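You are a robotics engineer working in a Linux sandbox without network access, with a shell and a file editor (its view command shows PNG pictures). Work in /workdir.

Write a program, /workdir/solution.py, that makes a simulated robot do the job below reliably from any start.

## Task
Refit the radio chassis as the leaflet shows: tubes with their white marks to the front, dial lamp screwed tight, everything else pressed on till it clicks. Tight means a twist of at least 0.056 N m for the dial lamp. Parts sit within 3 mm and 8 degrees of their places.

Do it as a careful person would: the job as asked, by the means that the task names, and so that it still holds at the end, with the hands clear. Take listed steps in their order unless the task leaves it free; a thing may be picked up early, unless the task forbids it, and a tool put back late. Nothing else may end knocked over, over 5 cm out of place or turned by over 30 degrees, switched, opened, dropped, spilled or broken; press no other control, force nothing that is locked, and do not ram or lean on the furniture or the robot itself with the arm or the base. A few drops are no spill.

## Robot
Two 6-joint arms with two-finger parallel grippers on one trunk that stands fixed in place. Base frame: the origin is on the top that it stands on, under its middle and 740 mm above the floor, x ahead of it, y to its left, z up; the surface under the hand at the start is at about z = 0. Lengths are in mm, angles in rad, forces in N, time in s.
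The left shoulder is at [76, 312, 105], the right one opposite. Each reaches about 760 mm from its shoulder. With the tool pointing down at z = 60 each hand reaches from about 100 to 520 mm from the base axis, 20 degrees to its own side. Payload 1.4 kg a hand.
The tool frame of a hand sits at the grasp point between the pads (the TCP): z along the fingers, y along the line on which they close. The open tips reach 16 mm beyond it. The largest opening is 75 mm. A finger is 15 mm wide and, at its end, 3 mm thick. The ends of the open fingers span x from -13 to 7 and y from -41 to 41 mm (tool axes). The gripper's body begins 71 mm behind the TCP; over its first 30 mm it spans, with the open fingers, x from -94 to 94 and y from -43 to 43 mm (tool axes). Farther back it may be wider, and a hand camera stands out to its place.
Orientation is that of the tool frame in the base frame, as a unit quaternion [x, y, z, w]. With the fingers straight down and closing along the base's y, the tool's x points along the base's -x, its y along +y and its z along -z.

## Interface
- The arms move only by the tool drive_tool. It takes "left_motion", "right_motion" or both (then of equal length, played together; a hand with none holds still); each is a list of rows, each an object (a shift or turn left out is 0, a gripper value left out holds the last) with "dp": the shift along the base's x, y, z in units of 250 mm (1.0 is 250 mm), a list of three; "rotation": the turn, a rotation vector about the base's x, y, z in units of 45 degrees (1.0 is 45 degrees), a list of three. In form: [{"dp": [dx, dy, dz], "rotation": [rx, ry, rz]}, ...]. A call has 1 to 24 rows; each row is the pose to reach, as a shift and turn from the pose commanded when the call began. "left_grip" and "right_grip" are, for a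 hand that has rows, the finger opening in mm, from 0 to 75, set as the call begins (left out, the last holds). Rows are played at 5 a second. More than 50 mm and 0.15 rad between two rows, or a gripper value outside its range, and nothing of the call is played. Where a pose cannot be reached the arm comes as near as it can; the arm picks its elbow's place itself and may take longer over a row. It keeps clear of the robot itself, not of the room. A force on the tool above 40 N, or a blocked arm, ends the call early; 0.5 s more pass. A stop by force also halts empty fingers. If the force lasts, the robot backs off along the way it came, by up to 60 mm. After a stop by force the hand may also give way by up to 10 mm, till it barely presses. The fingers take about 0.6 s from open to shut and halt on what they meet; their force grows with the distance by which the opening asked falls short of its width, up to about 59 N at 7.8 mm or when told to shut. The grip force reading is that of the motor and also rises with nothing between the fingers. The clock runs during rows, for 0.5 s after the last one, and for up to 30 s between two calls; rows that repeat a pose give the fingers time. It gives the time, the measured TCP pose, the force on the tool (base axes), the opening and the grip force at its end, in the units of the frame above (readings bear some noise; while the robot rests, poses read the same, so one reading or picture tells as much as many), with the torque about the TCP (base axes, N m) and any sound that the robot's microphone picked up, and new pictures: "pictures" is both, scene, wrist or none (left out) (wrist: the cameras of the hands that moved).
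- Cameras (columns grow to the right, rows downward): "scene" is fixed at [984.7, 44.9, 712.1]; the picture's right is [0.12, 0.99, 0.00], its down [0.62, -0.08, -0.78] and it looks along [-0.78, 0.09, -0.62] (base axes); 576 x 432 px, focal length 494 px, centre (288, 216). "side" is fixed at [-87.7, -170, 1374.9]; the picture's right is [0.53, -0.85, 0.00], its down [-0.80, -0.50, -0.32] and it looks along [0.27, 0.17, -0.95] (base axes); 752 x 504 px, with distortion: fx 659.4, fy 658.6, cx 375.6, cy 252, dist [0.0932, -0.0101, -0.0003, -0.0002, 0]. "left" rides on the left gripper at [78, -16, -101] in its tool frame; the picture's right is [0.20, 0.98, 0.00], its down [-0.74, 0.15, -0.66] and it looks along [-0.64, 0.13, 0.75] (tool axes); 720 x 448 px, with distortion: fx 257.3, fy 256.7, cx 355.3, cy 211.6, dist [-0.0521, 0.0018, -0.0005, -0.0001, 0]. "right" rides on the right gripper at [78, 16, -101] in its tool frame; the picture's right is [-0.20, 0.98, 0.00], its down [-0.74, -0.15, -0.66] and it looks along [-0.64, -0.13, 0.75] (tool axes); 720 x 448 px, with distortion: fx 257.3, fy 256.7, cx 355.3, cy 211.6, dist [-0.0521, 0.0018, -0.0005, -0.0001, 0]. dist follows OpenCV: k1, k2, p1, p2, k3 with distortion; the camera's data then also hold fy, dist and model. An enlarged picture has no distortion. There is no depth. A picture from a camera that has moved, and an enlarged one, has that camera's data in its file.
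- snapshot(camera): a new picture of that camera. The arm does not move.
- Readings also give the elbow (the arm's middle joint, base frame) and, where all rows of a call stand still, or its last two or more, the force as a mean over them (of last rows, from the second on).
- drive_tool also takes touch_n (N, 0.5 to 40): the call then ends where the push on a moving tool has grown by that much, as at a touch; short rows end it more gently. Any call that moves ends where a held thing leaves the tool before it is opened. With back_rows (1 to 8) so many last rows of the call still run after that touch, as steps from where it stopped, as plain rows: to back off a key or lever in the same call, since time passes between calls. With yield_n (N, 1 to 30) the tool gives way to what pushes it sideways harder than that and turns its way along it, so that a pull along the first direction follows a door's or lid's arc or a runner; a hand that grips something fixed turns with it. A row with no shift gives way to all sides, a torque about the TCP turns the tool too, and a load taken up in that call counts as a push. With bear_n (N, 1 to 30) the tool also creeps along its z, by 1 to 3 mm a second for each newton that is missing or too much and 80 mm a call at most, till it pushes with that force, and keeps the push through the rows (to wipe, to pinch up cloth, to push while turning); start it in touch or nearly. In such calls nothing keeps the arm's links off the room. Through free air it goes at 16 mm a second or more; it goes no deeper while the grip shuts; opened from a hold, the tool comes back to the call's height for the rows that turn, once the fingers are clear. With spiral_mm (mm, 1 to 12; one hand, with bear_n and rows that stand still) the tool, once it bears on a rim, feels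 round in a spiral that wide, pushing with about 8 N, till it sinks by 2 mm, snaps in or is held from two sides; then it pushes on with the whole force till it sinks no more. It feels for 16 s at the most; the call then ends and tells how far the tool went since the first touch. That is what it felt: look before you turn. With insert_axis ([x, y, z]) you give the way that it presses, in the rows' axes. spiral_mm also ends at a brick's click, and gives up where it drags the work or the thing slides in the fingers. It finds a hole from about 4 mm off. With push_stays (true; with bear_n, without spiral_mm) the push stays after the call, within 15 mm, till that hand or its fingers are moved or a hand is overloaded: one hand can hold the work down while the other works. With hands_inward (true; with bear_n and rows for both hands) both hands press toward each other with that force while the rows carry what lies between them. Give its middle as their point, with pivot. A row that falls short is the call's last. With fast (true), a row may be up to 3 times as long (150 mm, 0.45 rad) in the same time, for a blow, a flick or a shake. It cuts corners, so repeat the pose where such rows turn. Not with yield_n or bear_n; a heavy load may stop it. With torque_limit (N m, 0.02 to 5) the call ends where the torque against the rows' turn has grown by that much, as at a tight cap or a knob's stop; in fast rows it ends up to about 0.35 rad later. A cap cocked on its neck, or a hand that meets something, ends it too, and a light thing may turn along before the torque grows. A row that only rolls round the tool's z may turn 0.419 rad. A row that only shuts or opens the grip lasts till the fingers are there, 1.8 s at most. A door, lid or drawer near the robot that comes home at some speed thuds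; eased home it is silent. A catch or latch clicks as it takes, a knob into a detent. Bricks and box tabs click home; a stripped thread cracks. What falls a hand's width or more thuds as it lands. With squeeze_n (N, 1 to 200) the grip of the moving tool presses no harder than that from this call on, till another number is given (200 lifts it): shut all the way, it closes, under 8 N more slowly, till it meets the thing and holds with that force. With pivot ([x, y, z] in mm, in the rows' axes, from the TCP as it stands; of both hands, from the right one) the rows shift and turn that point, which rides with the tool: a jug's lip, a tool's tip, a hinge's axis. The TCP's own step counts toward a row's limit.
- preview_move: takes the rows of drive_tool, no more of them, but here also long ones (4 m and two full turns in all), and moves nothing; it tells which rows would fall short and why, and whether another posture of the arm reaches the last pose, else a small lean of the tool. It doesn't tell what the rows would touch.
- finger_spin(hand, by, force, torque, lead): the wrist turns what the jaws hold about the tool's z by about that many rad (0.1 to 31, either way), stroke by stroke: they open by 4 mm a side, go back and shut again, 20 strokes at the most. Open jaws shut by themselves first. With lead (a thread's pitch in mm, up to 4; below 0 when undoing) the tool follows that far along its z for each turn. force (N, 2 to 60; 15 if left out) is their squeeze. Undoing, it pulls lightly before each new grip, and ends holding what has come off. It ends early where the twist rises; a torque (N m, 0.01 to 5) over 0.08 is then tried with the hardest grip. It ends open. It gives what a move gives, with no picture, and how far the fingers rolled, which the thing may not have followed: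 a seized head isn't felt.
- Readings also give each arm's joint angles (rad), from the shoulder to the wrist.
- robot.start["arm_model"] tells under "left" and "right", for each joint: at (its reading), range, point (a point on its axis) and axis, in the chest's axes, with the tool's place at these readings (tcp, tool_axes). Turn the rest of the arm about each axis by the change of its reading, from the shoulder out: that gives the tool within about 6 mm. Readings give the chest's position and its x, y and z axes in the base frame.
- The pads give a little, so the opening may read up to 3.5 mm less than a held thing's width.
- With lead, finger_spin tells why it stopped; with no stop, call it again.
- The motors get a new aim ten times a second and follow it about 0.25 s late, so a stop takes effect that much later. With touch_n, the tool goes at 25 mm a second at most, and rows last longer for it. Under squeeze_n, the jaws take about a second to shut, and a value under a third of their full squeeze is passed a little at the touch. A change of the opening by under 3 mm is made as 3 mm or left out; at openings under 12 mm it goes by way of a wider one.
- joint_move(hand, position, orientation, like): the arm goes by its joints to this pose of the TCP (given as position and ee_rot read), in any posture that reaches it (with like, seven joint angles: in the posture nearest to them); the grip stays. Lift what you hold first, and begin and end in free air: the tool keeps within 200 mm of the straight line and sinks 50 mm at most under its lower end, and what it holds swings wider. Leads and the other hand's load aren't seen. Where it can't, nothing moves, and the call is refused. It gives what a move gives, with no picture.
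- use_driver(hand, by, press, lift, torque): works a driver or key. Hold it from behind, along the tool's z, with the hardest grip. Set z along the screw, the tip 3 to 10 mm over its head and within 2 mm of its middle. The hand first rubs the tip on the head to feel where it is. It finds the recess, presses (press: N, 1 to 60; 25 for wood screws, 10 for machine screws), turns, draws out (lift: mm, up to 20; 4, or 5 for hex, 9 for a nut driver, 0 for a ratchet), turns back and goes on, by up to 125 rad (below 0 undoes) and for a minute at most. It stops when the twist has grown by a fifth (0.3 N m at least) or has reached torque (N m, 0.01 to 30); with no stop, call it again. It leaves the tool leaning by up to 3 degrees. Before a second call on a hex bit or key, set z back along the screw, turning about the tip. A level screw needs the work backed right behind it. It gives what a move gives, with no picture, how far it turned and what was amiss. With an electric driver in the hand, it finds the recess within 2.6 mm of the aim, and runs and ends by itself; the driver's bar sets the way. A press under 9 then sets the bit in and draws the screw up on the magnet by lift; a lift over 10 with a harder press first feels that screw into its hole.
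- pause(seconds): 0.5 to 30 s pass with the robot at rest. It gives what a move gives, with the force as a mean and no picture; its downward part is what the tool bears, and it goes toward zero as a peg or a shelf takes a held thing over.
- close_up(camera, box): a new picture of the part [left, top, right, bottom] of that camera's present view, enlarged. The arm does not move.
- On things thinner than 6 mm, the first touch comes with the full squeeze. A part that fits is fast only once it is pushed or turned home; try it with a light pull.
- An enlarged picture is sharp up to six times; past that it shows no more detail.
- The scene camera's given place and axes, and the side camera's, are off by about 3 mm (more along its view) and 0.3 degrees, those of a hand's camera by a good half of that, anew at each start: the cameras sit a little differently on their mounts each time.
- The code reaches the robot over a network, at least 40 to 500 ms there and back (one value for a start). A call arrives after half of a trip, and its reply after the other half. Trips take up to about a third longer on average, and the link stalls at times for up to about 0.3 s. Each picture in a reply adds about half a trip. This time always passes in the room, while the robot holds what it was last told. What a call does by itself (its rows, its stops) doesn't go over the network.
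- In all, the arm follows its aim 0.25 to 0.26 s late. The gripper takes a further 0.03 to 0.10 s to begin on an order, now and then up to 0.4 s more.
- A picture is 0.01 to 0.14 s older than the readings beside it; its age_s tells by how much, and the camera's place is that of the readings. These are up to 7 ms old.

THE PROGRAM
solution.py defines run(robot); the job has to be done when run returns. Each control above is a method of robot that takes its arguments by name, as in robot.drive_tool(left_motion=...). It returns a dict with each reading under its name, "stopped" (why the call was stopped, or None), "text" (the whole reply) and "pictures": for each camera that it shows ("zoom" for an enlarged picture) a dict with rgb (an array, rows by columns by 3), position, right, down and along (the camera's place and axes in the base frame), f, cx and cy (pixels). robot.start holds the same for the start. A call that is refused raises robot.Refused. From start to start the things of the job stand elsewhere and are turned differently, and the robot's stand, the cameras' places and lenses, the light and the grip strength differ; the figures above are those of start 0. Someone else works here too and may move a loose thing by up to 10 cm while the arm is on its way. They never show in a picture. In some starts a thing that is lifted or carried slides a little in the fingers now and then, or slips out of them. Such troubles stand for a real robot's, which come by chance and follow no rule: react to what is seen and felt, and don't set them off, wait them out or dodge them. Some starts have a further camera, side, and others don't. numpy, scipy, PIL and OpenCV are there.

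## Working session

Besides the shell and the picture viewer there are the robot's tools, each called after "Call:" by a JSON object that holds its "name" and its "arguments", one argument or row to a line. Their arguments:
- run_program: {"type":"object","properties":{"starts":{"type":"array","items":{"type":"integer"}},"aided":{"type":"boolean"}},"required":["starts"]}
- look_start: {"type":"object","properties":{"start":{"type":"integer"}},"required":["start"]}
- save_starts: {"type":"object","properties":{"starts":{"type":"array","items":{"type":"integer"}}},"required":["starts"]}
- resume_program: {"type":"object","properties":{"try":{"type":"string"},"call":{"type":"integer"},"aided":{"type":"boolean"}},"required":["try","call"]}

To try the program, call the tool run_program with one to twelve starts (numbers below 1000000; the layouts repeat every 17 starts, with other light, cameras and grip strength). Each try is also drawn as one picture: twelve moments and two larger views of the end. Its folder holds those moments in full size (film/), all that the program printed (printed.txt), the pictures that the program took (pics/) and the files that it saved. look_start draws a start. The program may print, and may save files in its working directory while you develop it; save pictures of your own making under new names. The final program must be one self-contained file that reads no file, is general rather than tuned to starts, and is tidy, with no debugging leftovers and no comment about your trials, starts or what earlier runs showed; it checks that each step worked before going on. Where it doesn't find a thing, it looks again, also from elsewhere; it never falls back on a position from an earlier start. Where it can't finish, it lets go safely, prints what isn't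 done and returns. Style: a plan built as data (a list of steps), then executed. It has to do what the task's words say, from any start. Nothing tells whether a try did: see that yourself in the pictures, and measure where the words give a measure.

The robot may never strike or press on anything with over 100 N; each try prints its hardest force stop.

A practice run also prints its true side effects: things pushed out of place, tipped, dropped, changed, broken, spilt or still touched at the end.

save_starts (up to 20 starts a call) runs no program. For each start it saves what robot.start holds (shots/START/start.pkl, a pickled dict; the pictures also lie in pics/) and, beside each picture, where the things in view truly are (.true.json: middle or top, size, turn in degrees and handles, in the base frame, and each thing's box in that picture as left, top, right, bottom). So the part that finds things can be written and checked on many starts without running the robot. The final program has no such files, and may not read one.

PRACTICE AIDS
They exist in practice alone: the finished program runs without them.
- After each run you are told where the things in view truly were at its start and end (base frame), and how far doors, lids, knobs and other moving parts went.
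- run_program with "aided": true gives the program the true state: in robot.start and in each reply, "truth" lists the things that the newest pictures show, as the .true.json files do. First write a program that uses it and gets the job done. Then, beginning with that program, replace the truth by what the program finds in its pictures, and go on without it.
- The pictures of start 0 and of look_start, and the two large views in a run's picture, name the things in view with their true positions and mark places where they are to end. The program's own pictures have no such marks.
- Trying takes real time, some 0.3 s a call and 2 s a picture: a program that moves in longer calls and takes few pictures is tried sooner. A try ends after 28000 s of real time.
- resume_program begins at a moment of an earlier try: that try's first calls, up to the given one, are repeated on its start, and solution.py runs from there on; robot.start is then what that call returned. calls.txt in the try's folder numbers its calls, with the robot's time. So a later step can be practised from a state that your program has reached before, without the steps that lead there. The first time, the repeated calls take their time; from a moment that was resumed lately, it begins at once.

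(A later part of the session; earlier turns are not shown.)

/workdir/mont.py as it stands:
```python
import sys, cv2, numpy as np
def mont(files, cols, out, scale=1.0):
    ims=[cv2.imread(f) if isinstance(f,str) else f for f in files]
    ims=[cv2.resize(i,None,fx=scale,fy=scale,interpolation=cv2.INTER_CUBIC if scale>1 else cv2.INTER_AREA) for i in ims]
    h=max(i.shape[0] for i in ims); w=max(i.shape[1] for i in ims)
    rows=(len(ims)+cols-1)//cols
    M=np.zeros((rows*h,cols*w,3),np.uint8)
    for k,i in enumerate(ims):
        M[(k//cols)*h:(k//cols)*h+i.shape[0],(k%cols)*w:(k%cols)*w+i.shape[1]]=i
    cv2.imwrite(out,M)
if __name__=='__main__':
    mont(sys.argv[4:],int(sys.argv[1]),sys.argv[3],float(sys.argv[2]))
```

```bash
cd /workdir; ls -R runs | head -80; cat runs/002_start0/printed.txt | cut -c1-300 | head -5; cat runs/002_start0/calls.txt; cd runs/002_start0/pics; python3 /workdir/mont.py 2 1.2 /workdir/v/a.png 002_*.png 003_*.png 004_*.png 005_*.png;  python3 /workdir/mont.py 2 1.2 /workdir/v/b.png 006_*.png 007_*.png 008_*.png 009_*.png; python3 /workdir/mont.py 2 1.2 /workdir/v/c.png 010_*.png 012_*.png 013_*.png 014_*.png 015_*.png
```

```text
runs:
002_start0

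runs/002_start0:
calls.txt
film
film.png
pics
printed.txt
solution.py

runs/002_start0/film:
00_0s.png
01_0s.png
02_0s.png
03_5s.png
04_5s.png
05_5s.png
06_5s.png
07_5s.png
08_5s.png
09_5s.png
10_5s.png
11_5s.png

runs/002_start0/pics:
000_left.json
000_left.png
000_right.json
000_right.png
000_scene.json
000_scene.png
000_side.json
000_side.png
001_zoom.json
001_zoom.png
002_zoom.json
002_zoom.png
003_zoom.json
003_zoom.png
004_zoom.json
004_zoom.png
005_zoom.json
005_zoom.png
006_zoom.json
006_zoom.png
007_zoom.json
007_zoom.png
008_zoom.json
008_zoom.png
009_zoom.json
009_zoom.png
010_zoom.json
010_zoom.png
011_zoom.json
011_zoom.png
012_zoom.json
012_zoom.png
013_zoom.json
013_zoom.png
014_zoom.json
014_zoom.png
015_zoom.json
015_zoom.png
['Refused', '_answer', '_n', 'start']
2.21 times; it has an f, cx and cy of its own {'position': array([ -87.7, -170. , 1374.9]), 'right': array([ 0.5314, -0.8471,  0.    ]), 'down': array([-0.8021, -0.5032, -0.3216]), 'along': array([ 0.2724,  0.1709, -0.9469]), 'f': 1459.3, 'cx': 123.4, 'cy': 529.6, 'age_s': 0.097, 'rgb': (503, 752, 3
4.65 times; it has an f, cx and cy of its own {'position': array([ -87.7, -170. , 1374.9]), 'right': array([ 0.5314, -0.8471,  0.    ]), 'down': array([-0.8021, -0.5032, -0.3216]), 'along': array([ 0.2724,  0.1709, -0.9469]), 'f': 3063.4, 'cx': -13.2, 'cy': 1066.6, 'age_s': 0.073, 'rgb': (503, 752, 
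4.62 times; it has an f, cx and cy of its own {'position': array([ -87.7, -170. , 1374.9]), 'right': array([ 0.5314, -0.8471,  0.    ]), 'down': array([-0.8021, -0.5032, -0.3216]), 'along': array([ 0.2724,  0.1709, -0.9469]), 'f': 3043.4, 'cx': -419.2, 'cy': 922.9, 'age_s': 0.089, 'rgb': (503, 752, 
4.60 times; it has an f, cx and cy of its own {'position': array([ -87.7, -170. , 1374.9]), 'right': array([ 0.5314, -0.8471,  0.    ]), 'down': array([-0.8021, -0.5032, -0.3216]), 'along': array([ 0.2724,  0.1709, -0.9469]), 'f': 3034.6, 'cx': 117.2, 'cy': 742.2, 'age_s': 0.116, 'rgb': (503, 752, 3
1 0.2 s close_up
2 0.5 s close_up
3 0.9 s close_up
4 1.2 s close_up
5 1.6 s close_up
6 1.9 s close_up
7 2.2 s close_up
8 2.6 s close_up
9 2.9 s close_up
10 3.4 s close_up
11 3.6 s close_up
12 4.0 s close_up
13 4.3 s close_up
14 4.7 s close_up
15 5.0 s close_up
```

View /workdir/v/a.png

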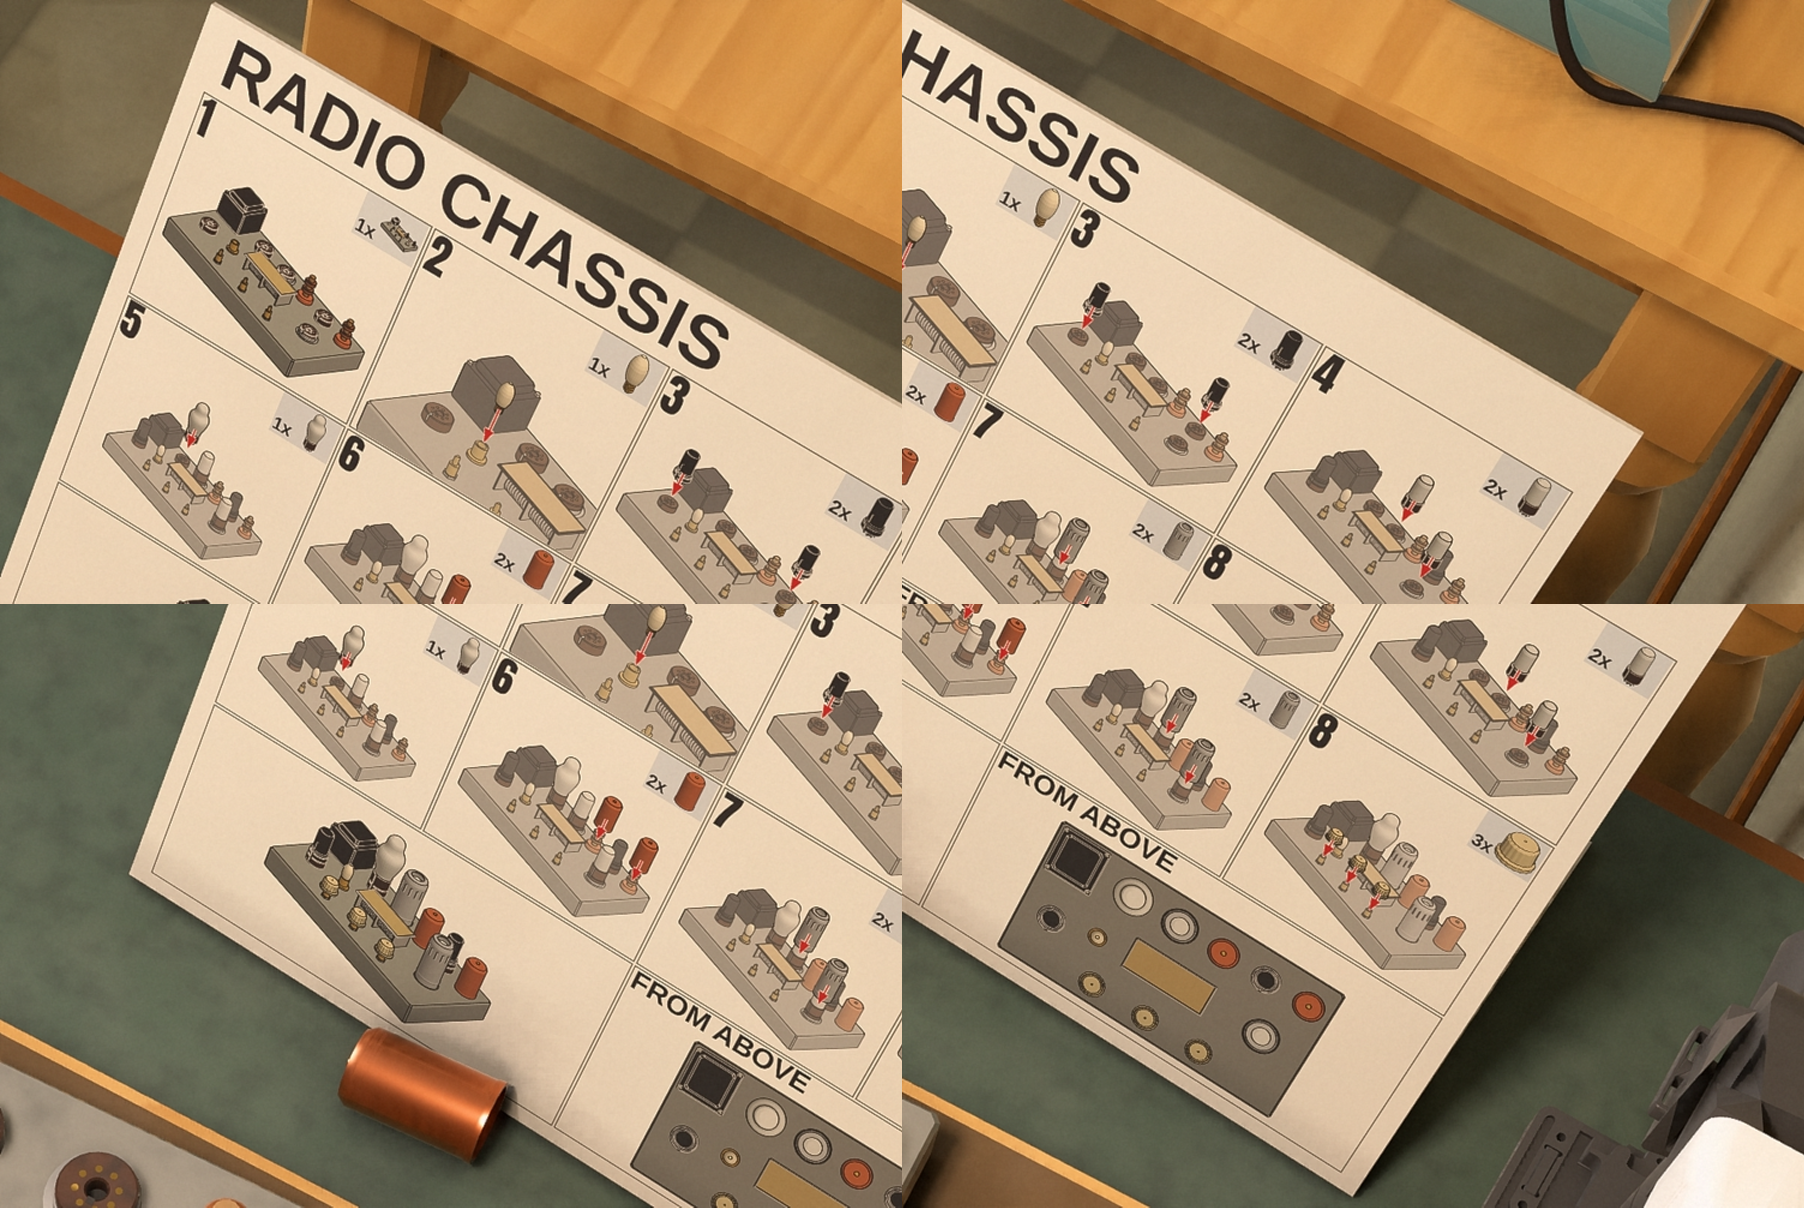

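View /workdir/v/b.png

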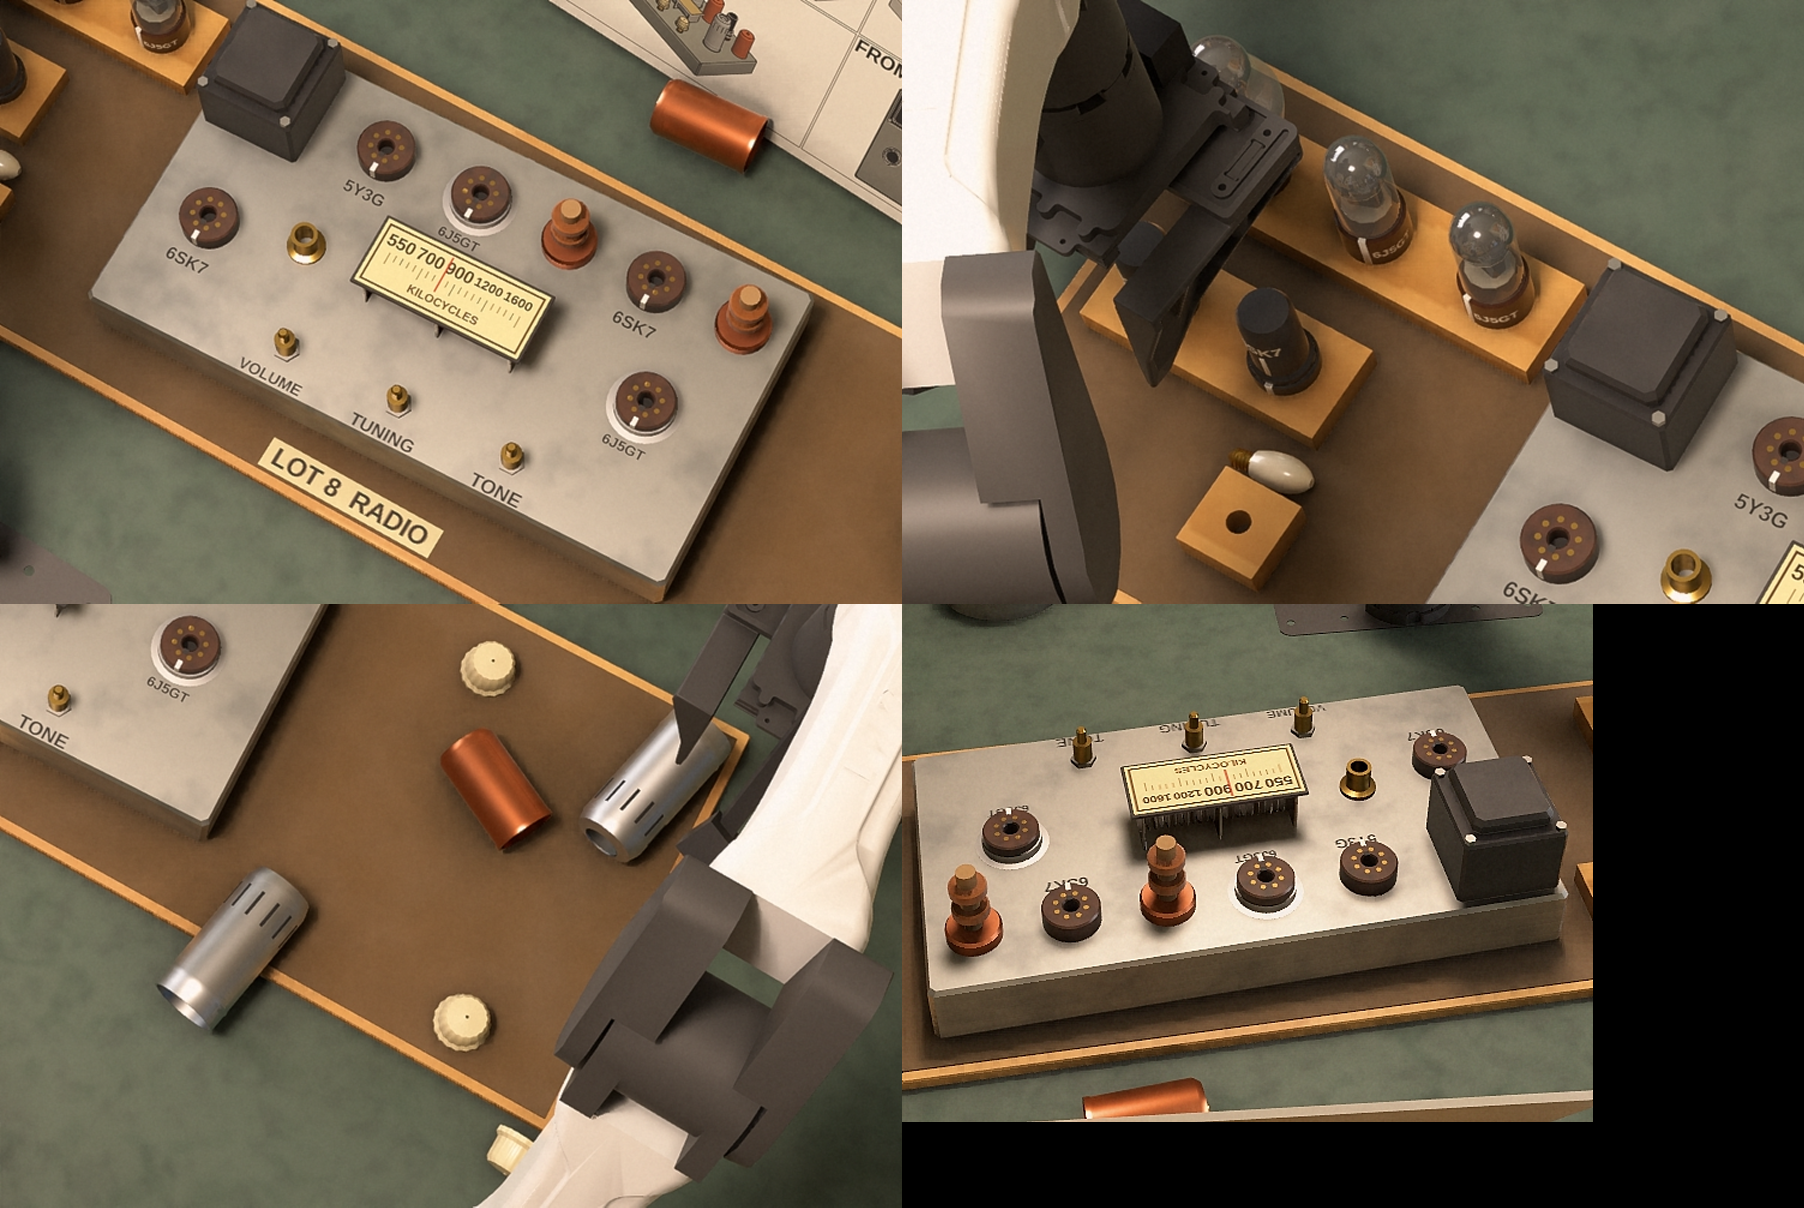

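View /workdir/v/c.png

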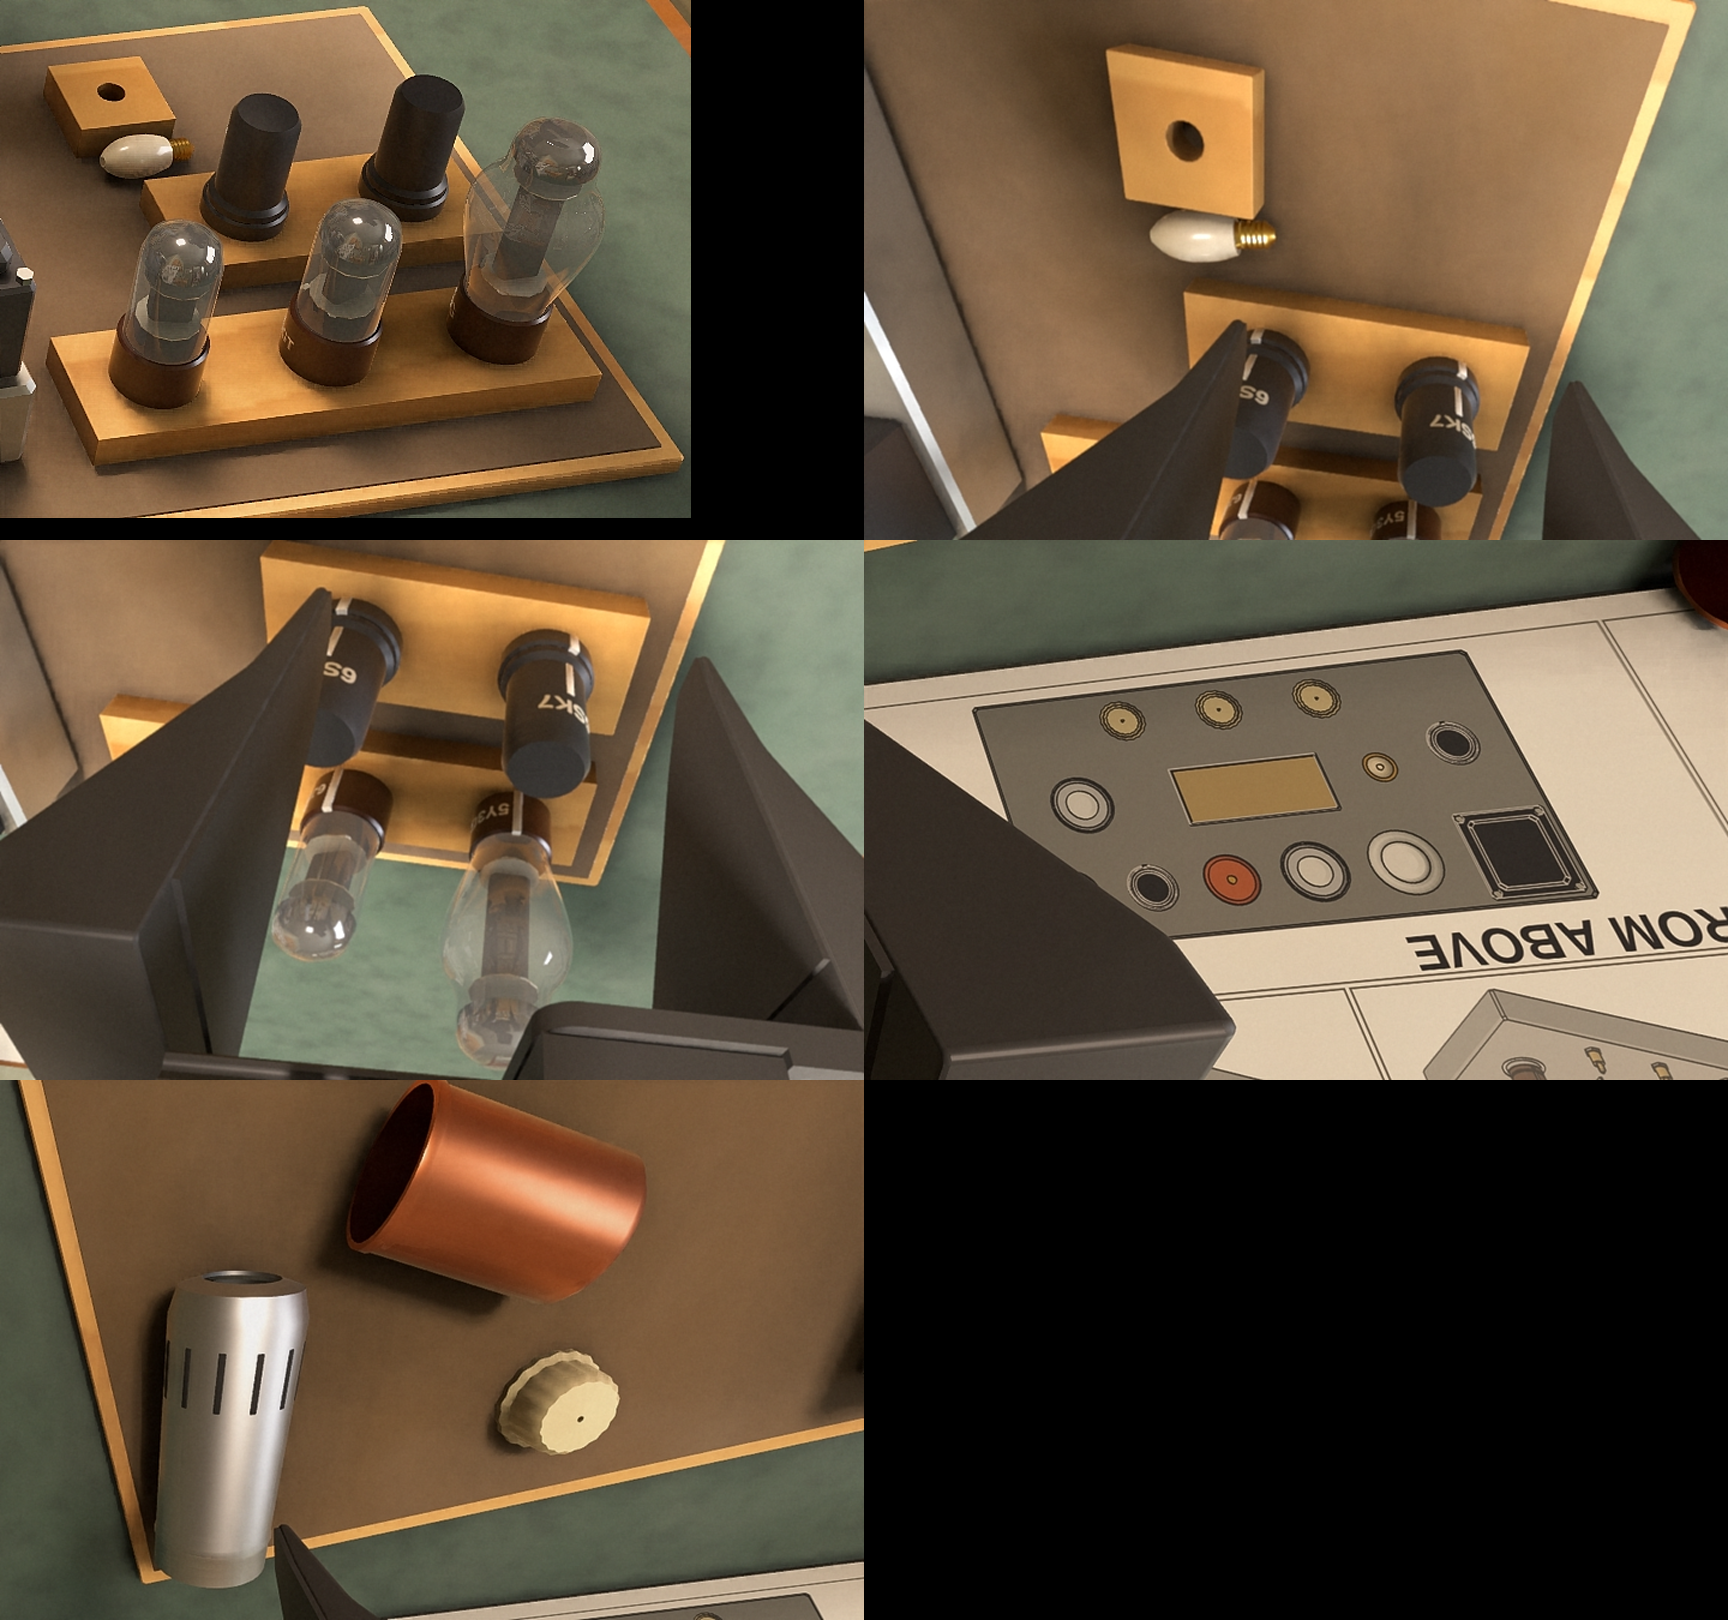

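```bash
cd /workdir; python3 - <<'E'
import json,pickle
for s in [0,1,2,3,4,5,6,7,8,9,10,11,12,13,14,16]:
    d=pickle.load(open(f'shots/{s}/start.pkl','rb'))
    T={}
    for c in ['side','scene','left','right']:
        try: th=json.load(open(f'shots/{s}/pics/000_{c}.true.json'))['things']
        except: continue
        for t in th: T[(t['name'],tuple(t['centre']))]=t
    print('==',s)
    out={}
    for t in T.values():
        out.setdefault(t['name'],[]).append('(%d,%d,%d|%d,%d)'%(*t['centre'],t['yaw'],t['tilt']))
    print('   ','; '.join(k.split()[-1][:6]+' '+' '.join(v) for k,v in out.items() if k.split()[-1]!='tube'))
    print('   ','; '.join(k.split()[0][:6]+' '+' '.join(v) for k,v in out.items() if k.split()[-1]=='tube'))
E
```

```text
== 0
    chassi (328,129,57|-86,0); shield (202,-103,28|85,89) (403,-254,29|79,90); cover (506,66,18|6,90) (357,-179,27|-25,90); knob (421,-144,19|-178,0) (186,-289,13|97,94) (235,-230,19|77,0); lamp (266,408,17|30,85); board (321,125,13|-88,0); leafle (617,8,133|-93,0)
    large (382,497,67|-88,0); small (385,432,53|-68,0) (387,368,53|-103,0); black (307,495,44|-113,0) (310,430,44|-78,0)
== 1
    chassi (359,127,57|-89,0); shield (474,-249,28|48,91) (349,-280,29|52,90); cover (229,16,27|-76,89) (339,-117,27|103,90); knob (432,-181,19|109,0) (263,-214,19|42,0) (122,-188,10|159,0); lamp (269,406,33|-89,0); board (347,127,13|-89,0); leafle (608,92,133|-88,0)
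    large (418,498,67|-89,0); small (419,433,53|-69,0) (420,368,53|-104,0); black (343,497,44|-114,0) (344,432,44|-79,0)
== 2
    chassi (367,138,57|-91,0); shield (375,-220,29|108,90) (450,-273,28|150,90); cover (425,-94,27|126,90) (225,-81,27|69,89); knob (273,-274,19|101,0) (170,-181,10|56,0) (237,-208,19|177,0); lamp (287,420,33|-91,0); board (355,138,13|-91,0); leafle (618,159,133|-93,0)
    large (439,506,67|-91,0); small (437,441,53|-71,0) (436,376,53|-106,0); black (364,508,44|-116,0) (362,443,44|-81,0)
== 3
    chassi (352,130,57|-90,0); shield (346,-98,29|-1,90) (598,-127,20|-177,90); cover (398,-268,27|-45,90) (296,-213,27|-39,90); knob (200,-98,16|-153,27) (259,-278,19|46,0) (215,-200,19|-133,0); lamp (265,410,33|-90,0); board (340,130,13|-90,0)
    large (415,500,67|-90,0); small (415,435,53|-70,0) (415,370,53|-105,0); black (340,500,44|-115,0) (340,435,44|-80,0)
== 4
    chassi (301,131,57|-90,0); shield (428,-83,27|50,101) (346,-270,29|-16,89); cover (421,-224,27|135,90) (358,-95,27|39,90); knob (190,-120,19|160,0) (186,-253,19|86,0) (78,-150,10|4,0); lamp (215,410,33|-90,0); board (290,130,13|-90,0)
    large (365,500,67|-90,0); small (365,435,53|-70,0) (365,370,53|-105,0); black (290,500,44|-115,0) (290,435,44|-80,0)
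== 5
    chassi (354,40,57|-93,0); shield (443,-264,29|-167,90) (438,-348,28|-115,90); cover (331,-340,27|-164,90) (336,-208,27|143,90); knob (231,-178,19|-126,0) (217,-257,19|-159,0) (205,-380,17|153,33); lamp (282,324,33|-93,0); board (342,41,13|-93,0); leafle (621,7,133|-92,0)
    large (436,407,67|-93,0); small (433,342,53|-73,0) (429,277,53|-108,0); black (361,410,44|-118,0) (358,346,44|-83,0)
== 6
    chassi (364,84,57|-89,0); shield (239,-43,28|18,90) (354,-245,29|-126,90); cover (500,-207,24|54,106) (285,-186,27|-151,90); knob (403,-292,19|131,0) (234,-291,19|-146,0) (239,-197,19|105,0); lamp (272,362,33|-89,0); board (352,84,13|-89,0); leafle (615,103,133|-91,0)
    large (421,455,67|-89,0); small (422,390,53|-69,0) (423,325,53|-104,0); black (346,453,44|-114,0) (347,388,44|-79,0)
== 7
    chassi (355,34,57|-91,0); shield (386,-379,28|2,89) (453,-299,29|50,91); cover (345,-209,27|113,90) (203,-396,24|-138,79); knob (349,-307,19|101,0) (199,-263,16|-11,29) (261,-330,19|-91,0); lamp (273,315,33|-91,0); board (343,34,13|-91,0); leafle (620,-21,133|-91,0)
    large (424,402,67|-91,0); small (423,337,53|-71,0) (422,272,53|-106,0); black (349,404,44|-116,0) (348,339,44|-81,0)
== 8
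    chassi (352,-70,57|-90,0); shield (605,-403,20|24,90) (219,-241,29|27,90); cover (308,-511,18|-81,90) (461,-322,27|23,91); knob (281,-290,19|38,0) (202,-389,16|110,33) (130,-437,10|0,0); lamp (265,210,33|-90,0); board (340,-70,13|-90,0); leafle (608,-23,133|-88,0)
    large (415,300,67|-90,0); small (415,235,53|-70,0) (415,170,53|-105,0); black (340,300,44|-115,0) (340,235,44|-80,0)
== 9
    chassi (350,102,57|-90,0); shield (211,64,29|-97,90) (457,-126,29|175,90); cover (403,-150,27|3,90) (418,-297,27|25,90); knob (286,-213,19|30,0) (254,-313,19|77,0) (202,-229,17|39,32); lamp (262,382,33|-90,0); board (338,102,13|-90,0)
    large (411,473,67|-90,0); small (411,408,53|-70,0) (412,343,53|-105,0); black (336,472,44|-115,0) (336,407,44|-80,0)
== 10
    chassi (357,150,57|-90,0); shield (473,-249,28|-108,89) (278,-96,29|-56,90); cover (214,-66,27|-107,89) (368,-220,27|119,90); knob (203,209,15|124,22) (135,-209,10|26,0) (243,-215,19|-19,0); lamp (302,436,17|-158,85); board (345,149,13|-90,0); leafle (611,93,133|-89,0)
    large (421,519,67|-90,0); small (421,454,53|-70,0) (421,389,53|-105,0); black (346,519,44|-115,0) (346,454,44|-80,0)
== 11
    chassi (361,100,57|-90,0); shield (475,-137,28|77,91) (265,-126,29|145,90); cover (428,-263,27|102,90) (221,37,27|64,89); knob (351,-133,19|-139,0) (149,-241,10|-8,0) (118,-180,10|61,0); lamp (302,360,17|-142,84); board (349,100,13|-90,0); leafle (613,152,133|-87,0)
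    large (421,471,67|-90,0); small (421,406,53|-70,0) (422,341,53|-105,0); black (346,470,44|-115,0) (346,405,44|-80,0)
== 12
    chassi (302,180,57|-90,0); shield (171,-33,29|146,89) (305,-215,29|-77,90); cover (163,53,27|17,89) (374,-86,27|23,90); knob (273,-44,19|-127,0) (213,-212,19|170,0) (59,-142,10|-119,0); lamp (215,460,33|-90,0); board (290,180,13|-90,0); leafle (572,110,133|-90,0)
    large (365,550,67|-90,0); small (365,485,53|-70,0) (365,420,53|-105,0); black (290,550,44|-115,0) (290,485,44|-80,0)
== 13
    chassi (352,30,57|-90,0); shield (477,-192,27|52,79) (252,-400,27|-139,101); cover (482,-262,24|-28,107) (440,-367,27|-2,89); knob (337,-213,19|-174,0) (148,-248,10|149,0) (199,-336,15|-128,23); lamp (265,310,33|-90,0); board (340,30,13|-90,0); leafle (625,20,133|-89,0)
    large (415,400,67|-90,0); small (415,335,53|-70,0) (415,270,53|-105,0); black (340,400,44|-115,0) (340,335,44|-80,0)
== 14
    chassi (352,180,57|-90,0); shield (375,-251,27|-40,80) (300,-137,29|150,90); cover (398,-132,27|134,90) (455,-192,27|59,89); knob (211,150,19|-11,0) (131,-120,10|154,0) (265,-185,19|-90,0); lamp (265,460,33|-90,0); board (340,180,13|-90,0); leafle (611,233,133|-90,0)
    large (415,550,67|-90,0); small (415,485,53|-70,0) (415,420,53|-105,0); black (340,550,44|-115,0) (340,485,44|-80,0)
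== 16
    chassi (369,42,57|-90,0); shield (422,-210,29|30,90) (452,-348,29|16,91); cover (344,-210,27|-26,90) (260,-199,27|84,90); knob (384,-357,19|69,0) (148,-280,10|-6,0) (203,-373,10|32,0); lamp (281,322,33|-90,0); board (357,42,13|-90,0); leafle (612,-31,133|-88,0)
    large (431,412,67|-90,0); small (431,347,53|-70,0) (431,282,53|-105,0); black (356,412,44|-115,0) (356,347,44|-80,0)
```

View /workdir/v/m2.png

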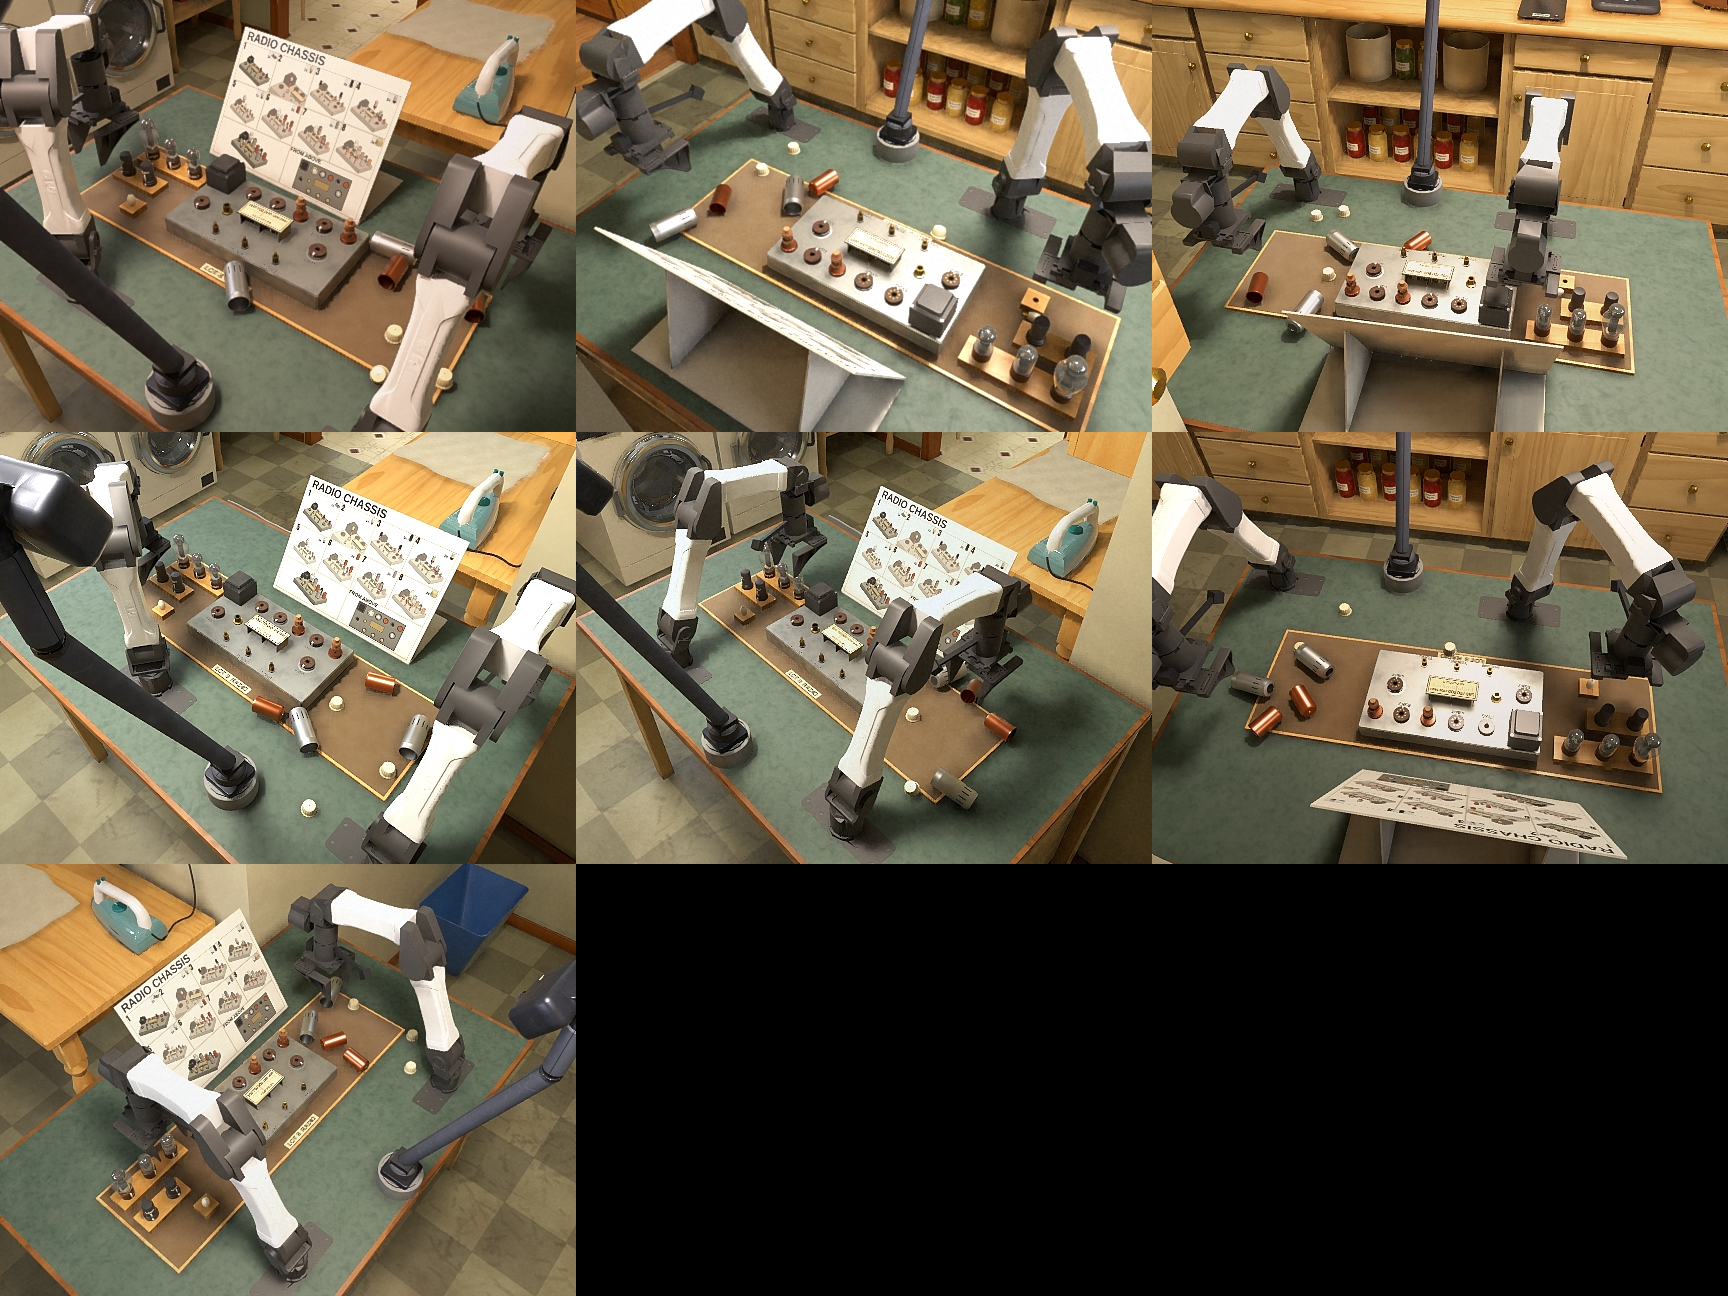

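View /workdir/runs/002_start0/film.png

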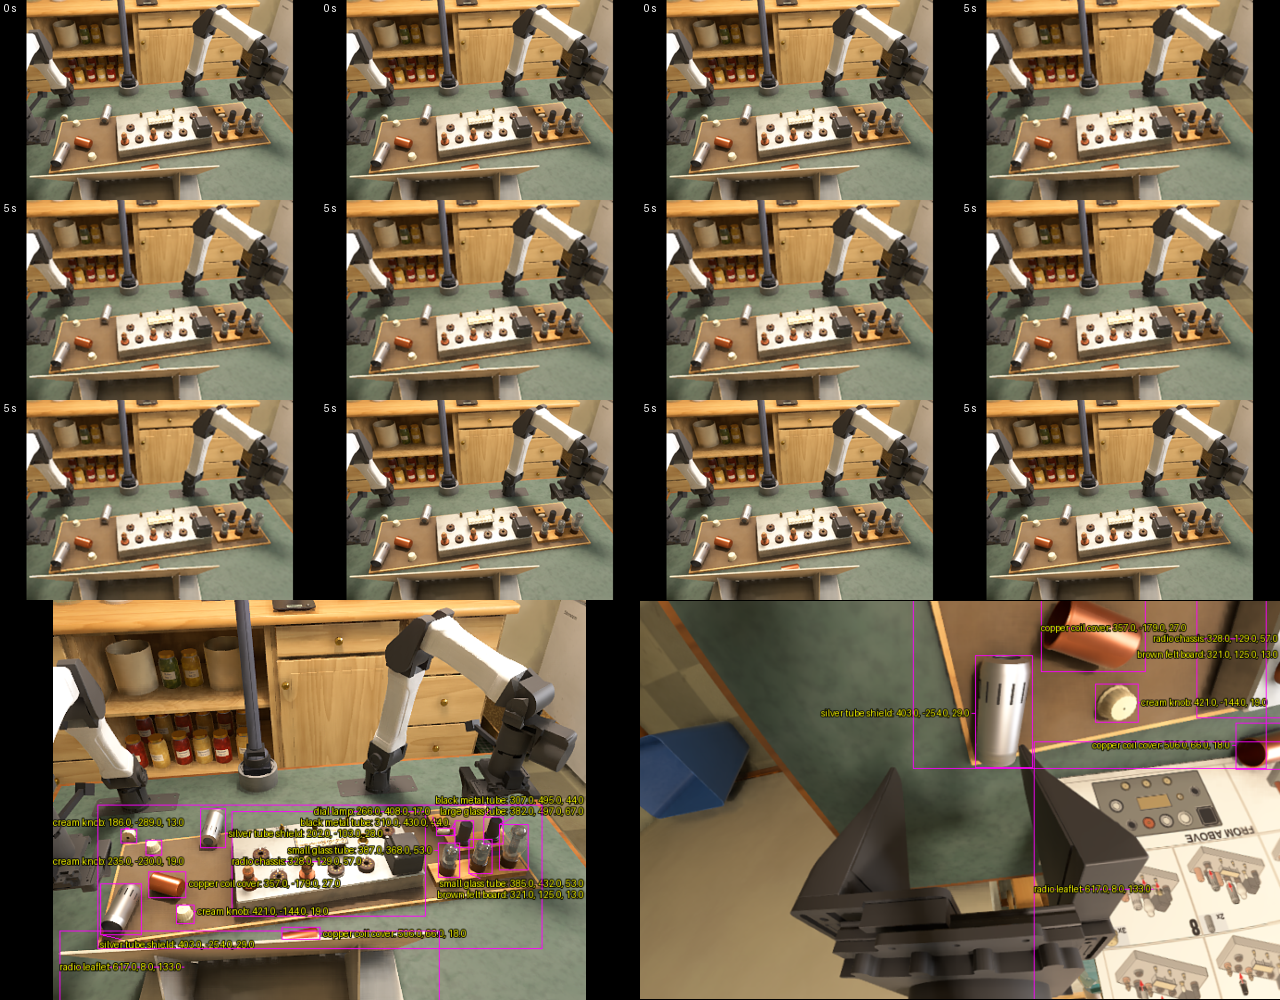

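Call:
{"name": "save_starts", "arguments": {
  "starts": [17,18,32,49,100,101,102,103,1000,1001,1002,1003,54321,54322,54323,54324,777777,777778,777779,777780]
}}

```text
shots/17: start.pkl, pics/000_scene.true.json, pics/000_right.true.json, pics/000_left.true.json, pics/000_side.true.json
shots/18: start.pkl, pics/000_scene.true.json, pics/000_right.true.json, pics/000_left.true.json, pics/000_side.true.json
start 32: the simulator could not run this start; take another
start 49: the simulator could not run this start; take another
shots/100: start.pkl, pics/000_scene.true.json, pics/000_right.true.json, pics/000_left.true.json, pics/000_side.true.json
shots/101: start.pkl, pics/000_scene.true.json, pics/000_right.true.json, pics/000_left.true.json, pics/000_side.true.json
shots/102: start.pkl, pics/000_scene.true.json, pics/000_right.true.json, pics/000_left.true.json, pics/000_side.true.json
shots/103: start.pkl, pics/000_scene.true.json, pics/000_right.true.json, pics/000_left.true.json, pics/000_side.true.json
shots/1000: start.pkl, pics/000_scene.true.json, pics/000_right.true.json, pics/000_left.true.json, pics/000_side.true.json
start 1001: the simulator could not run this start; take another
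shots/1002: start.pkl, pics/000_scene.true.json, pics/000_right.true.json, pics/000_left.true.json, pics/000_side.true.json
shots/1003: start.pkl, pics/000_scene.true.json, pics/000_right.true.json, pics/000_left.true.json, pics/000_side.true.json
shots/54321: start.pkl, pics/000_scene.true.json, pics/000_right.true.json, pics/000_left.true.json, pics/000_side.true.json
shots/54322: start.pkl, pics/000_scene.true.json, pics/000_right.true.json, pics/000_left.true.json, pics/000_side.true.json
shots/54323: start.pkl, pics/000_scene.true.json, pics/000_right.true.json, pics/000_left.true.json, pics/000_side.true.json
shots/54324: start.pkl, pics/000_scene.true.json, pics/000_right.true.json, pics/000_left.true.json, pics/000_side.true.json
shots/777777: start.pkl, pics/000_scene.true.json, pics/000_right.true.json, pics/000_left.true.json, pics/000_side.true.json
shots/777778: start.pkl, pics/000_scene.true.json, pics/000_right.true.json, pics/000_left.true.json, pics/000_side.true.json
shots/777779: start.pkl, pics/000_scene.true.json, pics/000_right.true.json, pics/000_left.true.json, pics/000_side.true.json
shots/777780: start.pkl, pics/000_scene.true.json, pics/000_right.true.json, pics/000_left.true.json, pics/000_side.true.json
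```

```bash
cd /workdir; python3 - <<'E'
import json,pickle,os
import numpy as np
from scipy.spatial.transform import Rotation as Ro
for s in sorted(int(x) for x in os.listdir('shots')):
    try: d=pickle.load(open(f'shots/{s}/start.pkl','rb'))
    except Exception as e: print(s,e); continue
    if s<17 and s>1: continue
    T={}
    for c in ['side','scene','left','right']:
        try: th=json.load(open(f'shots/{s}/pics/000_{c}.true.json'))['things']
        except: continue
        for t in th: T[(t['name'],tuple(t['centre']))]=t
    P=d['pictures']
    print(s,s%17,'side' in P,P['scene']['position'],P['scene']['f'],P['scene']['rgb'].shape[:2],'dist' in P['scene'],P['left']['f'],P['left']['rgb'].shape[:2],[t['centre'] for t in T.values() if t['name'] in('radio chassis',)],[t['centre'] for t in T.values() if 'cover' in t['name']])
d=pickle.load(open(f'shots/0/start.pkl','rb'))
np.set_printoptions(precision=3,suppress=True,linewidth=150)
for side in ('left','right'):
    m=d['arm_model'][side]
    # bring to zero configuration
    pts=np.array(m['point']);ax=np.array(m['axis']);at=np.array(m['at'])
    tcp=np.array(m['tcp']);R=np.array(m['tool_axes']).T
    tgt=np.array([0,0,0,np.pi/2,np.pi/2,np.pi/2,0])
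    for i in [0,1,3,4,5,6]:
        a=ax[i]/np.linalg.norm(ax[i]); Q=Ro.from_rotvec(a*(tgt[i]-at[i])).as_matrix(); p=pts[i].copy()
        pts[i+1:]=(pts[i+1:]-p)@Q.T+p; ax[i+1:]=ax[i+1:]@Q.T; tcp=Q@(tcp-p)+p; R=Q@R
    print(side,'\n',np.c_[pts,ax],tcp,'\n',R)
E
```

```text
0 0 True [984.7  44.9 712.1] 494.5 (432, 576) False 257.3 (448, 720) [[328.0, 129.0, 57.0]] [[506.0, 66.0, 18.0], [357.0, -179.0, 27.0]]
1 1 True [856.4 258.9 892.9] 488.9 (432, 576) False 257.3 (448, 720) [[359.0, 127.0, 57.0]] [[229.0, 16.0, 27.0], [339.0, -117.0, 27.0]]
17 0 True [862.  436.5 768.1] 546.0 (432, 576) False 257.3 (448, 720) [[328.0, 129.0, 57.0]] [[506.0, 66.0, 18.0], [357.0, -179.0, 27.0]]
18 1 True [858.2  63.5 908.4] 475.5 (432, 576) False 257.3 (448, 720) [[359.0, 128.0, 57.0]] [[229.0, 16.0, 27.0], [339.0, -117.0, 27.0]]
100 15 True [902.2 340.  892.7] 489.4 (432, 576) False 257.3 (448, 720) [[352.0, 230.0, 57.0]] [[332.0, -110.0, 27.0], [440.0, -173.0, 27.0]]
101 16 True [-429.3  659.7 1047. ] 593.5 (432, 576) False 257.3 (448, 720) [[369.0, 42.0, 57.0]] [[344.0, -210.0, 27.0], [260.0, -199.0, 27.0]]
102 0 True [1020.    29.5 1179.9] 593.5 (432, 576) False 257.3 (448, 720) [[329.0, 128.0, 57.0]] [[506.0, 66.0, 18.0], [357.0, -179.0, 27.0]]
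103 1 True [868.7 372.7 845.8] 520.3 (432, 576) False 257.3 (448, 720) [[359.0, 128.0, 57.0]] [[229.0, 16.0, 27.0], [339.0, -117.0, 27.0]]
1000 14 True [771.1 761.3 671.8] 494.5 (432, 576) False 257.3 (448, 720) [[352.0, 180.0, 57.0]] [[398.0, -132.0, 27.0], [455.0, -192.0, 27.0]]
1002 16 True [-228.   664.4 1173.3] 593.5 (432, 576) False 257.3 (448, 720) [[369.0, 42.0, 57.0]] [[344.0, -210.0, 27.0], [260.0, -199.0, 27.0]]
1003 0 True [-291.2 -990.3 1314. ] 593.5 (432, 576) False 257.3 (448, 720) [[330.0, 128.0, 57.0]] [[506.0, 66.0, 18.0], [357.0, -179.0, 27.0]]
54321 6 True [ -338.9 -1101.   1180.6] 593.5 (432, 576) False 257.3 (448, 720) [[364.0, 84.0, 57.0]] [[500.0, -207.0, 24.0], [285.0, -186.0, 27.0]]
54322 7 True [-153.4  618.3 1248.2] 593.5 (432, 576) False 257.3 (448, 720) [[355.0, 34.0, 57.0]] [[345.0, -209.0, 27.0], [203.0, -396.0, 24.0]]
54323 8 True [  58.3 -553.   937.7] 410.1 (432, 576) False 257.3 (448, 720) [[352.0, -70.0, 57.0]] [[308.0, -511.0, 18.0], [461.0, -322.0, 27.0]]
54324 9 True [868.1 445.9 753. ] 522.1 (432, 576) False 257.3 (448, 720) [[350.0, 102.0, 57.0]] [[403.0, -150.0, 27.0], [418.0, -297.0, 27.0]]
777777 10 True [ 805.5  891.7 1052.9] 593.5 (432, 576) False 257.3 (448, 720) [[357.0, 150.0, 57.0]] [[214.0, -66.0, 27.0], [368.0, -220.0, 27.0]]
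777778 11 True [848.6 545.7 691.2] 531.5 (432, 576) False 257.3 (448, 720) [[361.0, 100.0, 57.0]] [[428.0, -263.0, 27.0], [221.0, 37.0, 27.0]]
777779 12 True [-306.3 -382.5  773.9] 493.3 (432, 576) False 257.3 (448, 720) [[302.0, 180.0, 57.0]] [[163.0, 53.0, 27.0], [374.0, -86.0, 27.0]]
777780 13 True [1053.9 1067.  1231.1] 593.5 (432, 576) False 257.3 (448, 720) [[352.0, 30.0, 57.0]] [[482.0, -262.0, 24.0], [440.0, -367.0, 27.0]]
left 
 [[ 60.    300.    -40.9     0.      0.     -1.   ]
 [ 79.962 299.952   0.      0.      1.      0.   ]
 [ 79.962 299.952   0.      0.      0.      0.   ]
 [ 80.036 299.98  264.026   0.      1.     -0.   ]
 [324.934 299.968 324.044   0.      1.     -0.   ]
 [364.513 299.986 249.984   1.     -0.     -0.   ]
 [324.962 299.97  214.742   0.      0.      1.   ]] [280.96  300.005  83.737] 
 [[-1. -0. -0.]
 [-0.  1. -0.]
 [ 0.  0. -1.]]
right 
 [[  60.    -300.     -40.9      0.       0.       1.   ]
 [  80.001 -299.975    0.      -0.       1.       0.   ]
 [  80.001 -299.975    0.       0.       0.       0.   ]
 [  80.013 -299.969  264.007   -0.       1.       0.   ]
 [ 324.959 -299.963  324.035   -0.       1.       0.   ]
 [ 364.486 -300.002  250.018   -1.      -0.       0.   ]
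 [ 325.031 -300.018  214.729   -0.      -0.      -1.   ]] [ 281.02  -300.008   83.778] 
 [[-1. -0. -0.]
 [-0.  1. -0.]
 [ 0. -0. -1.]]
```

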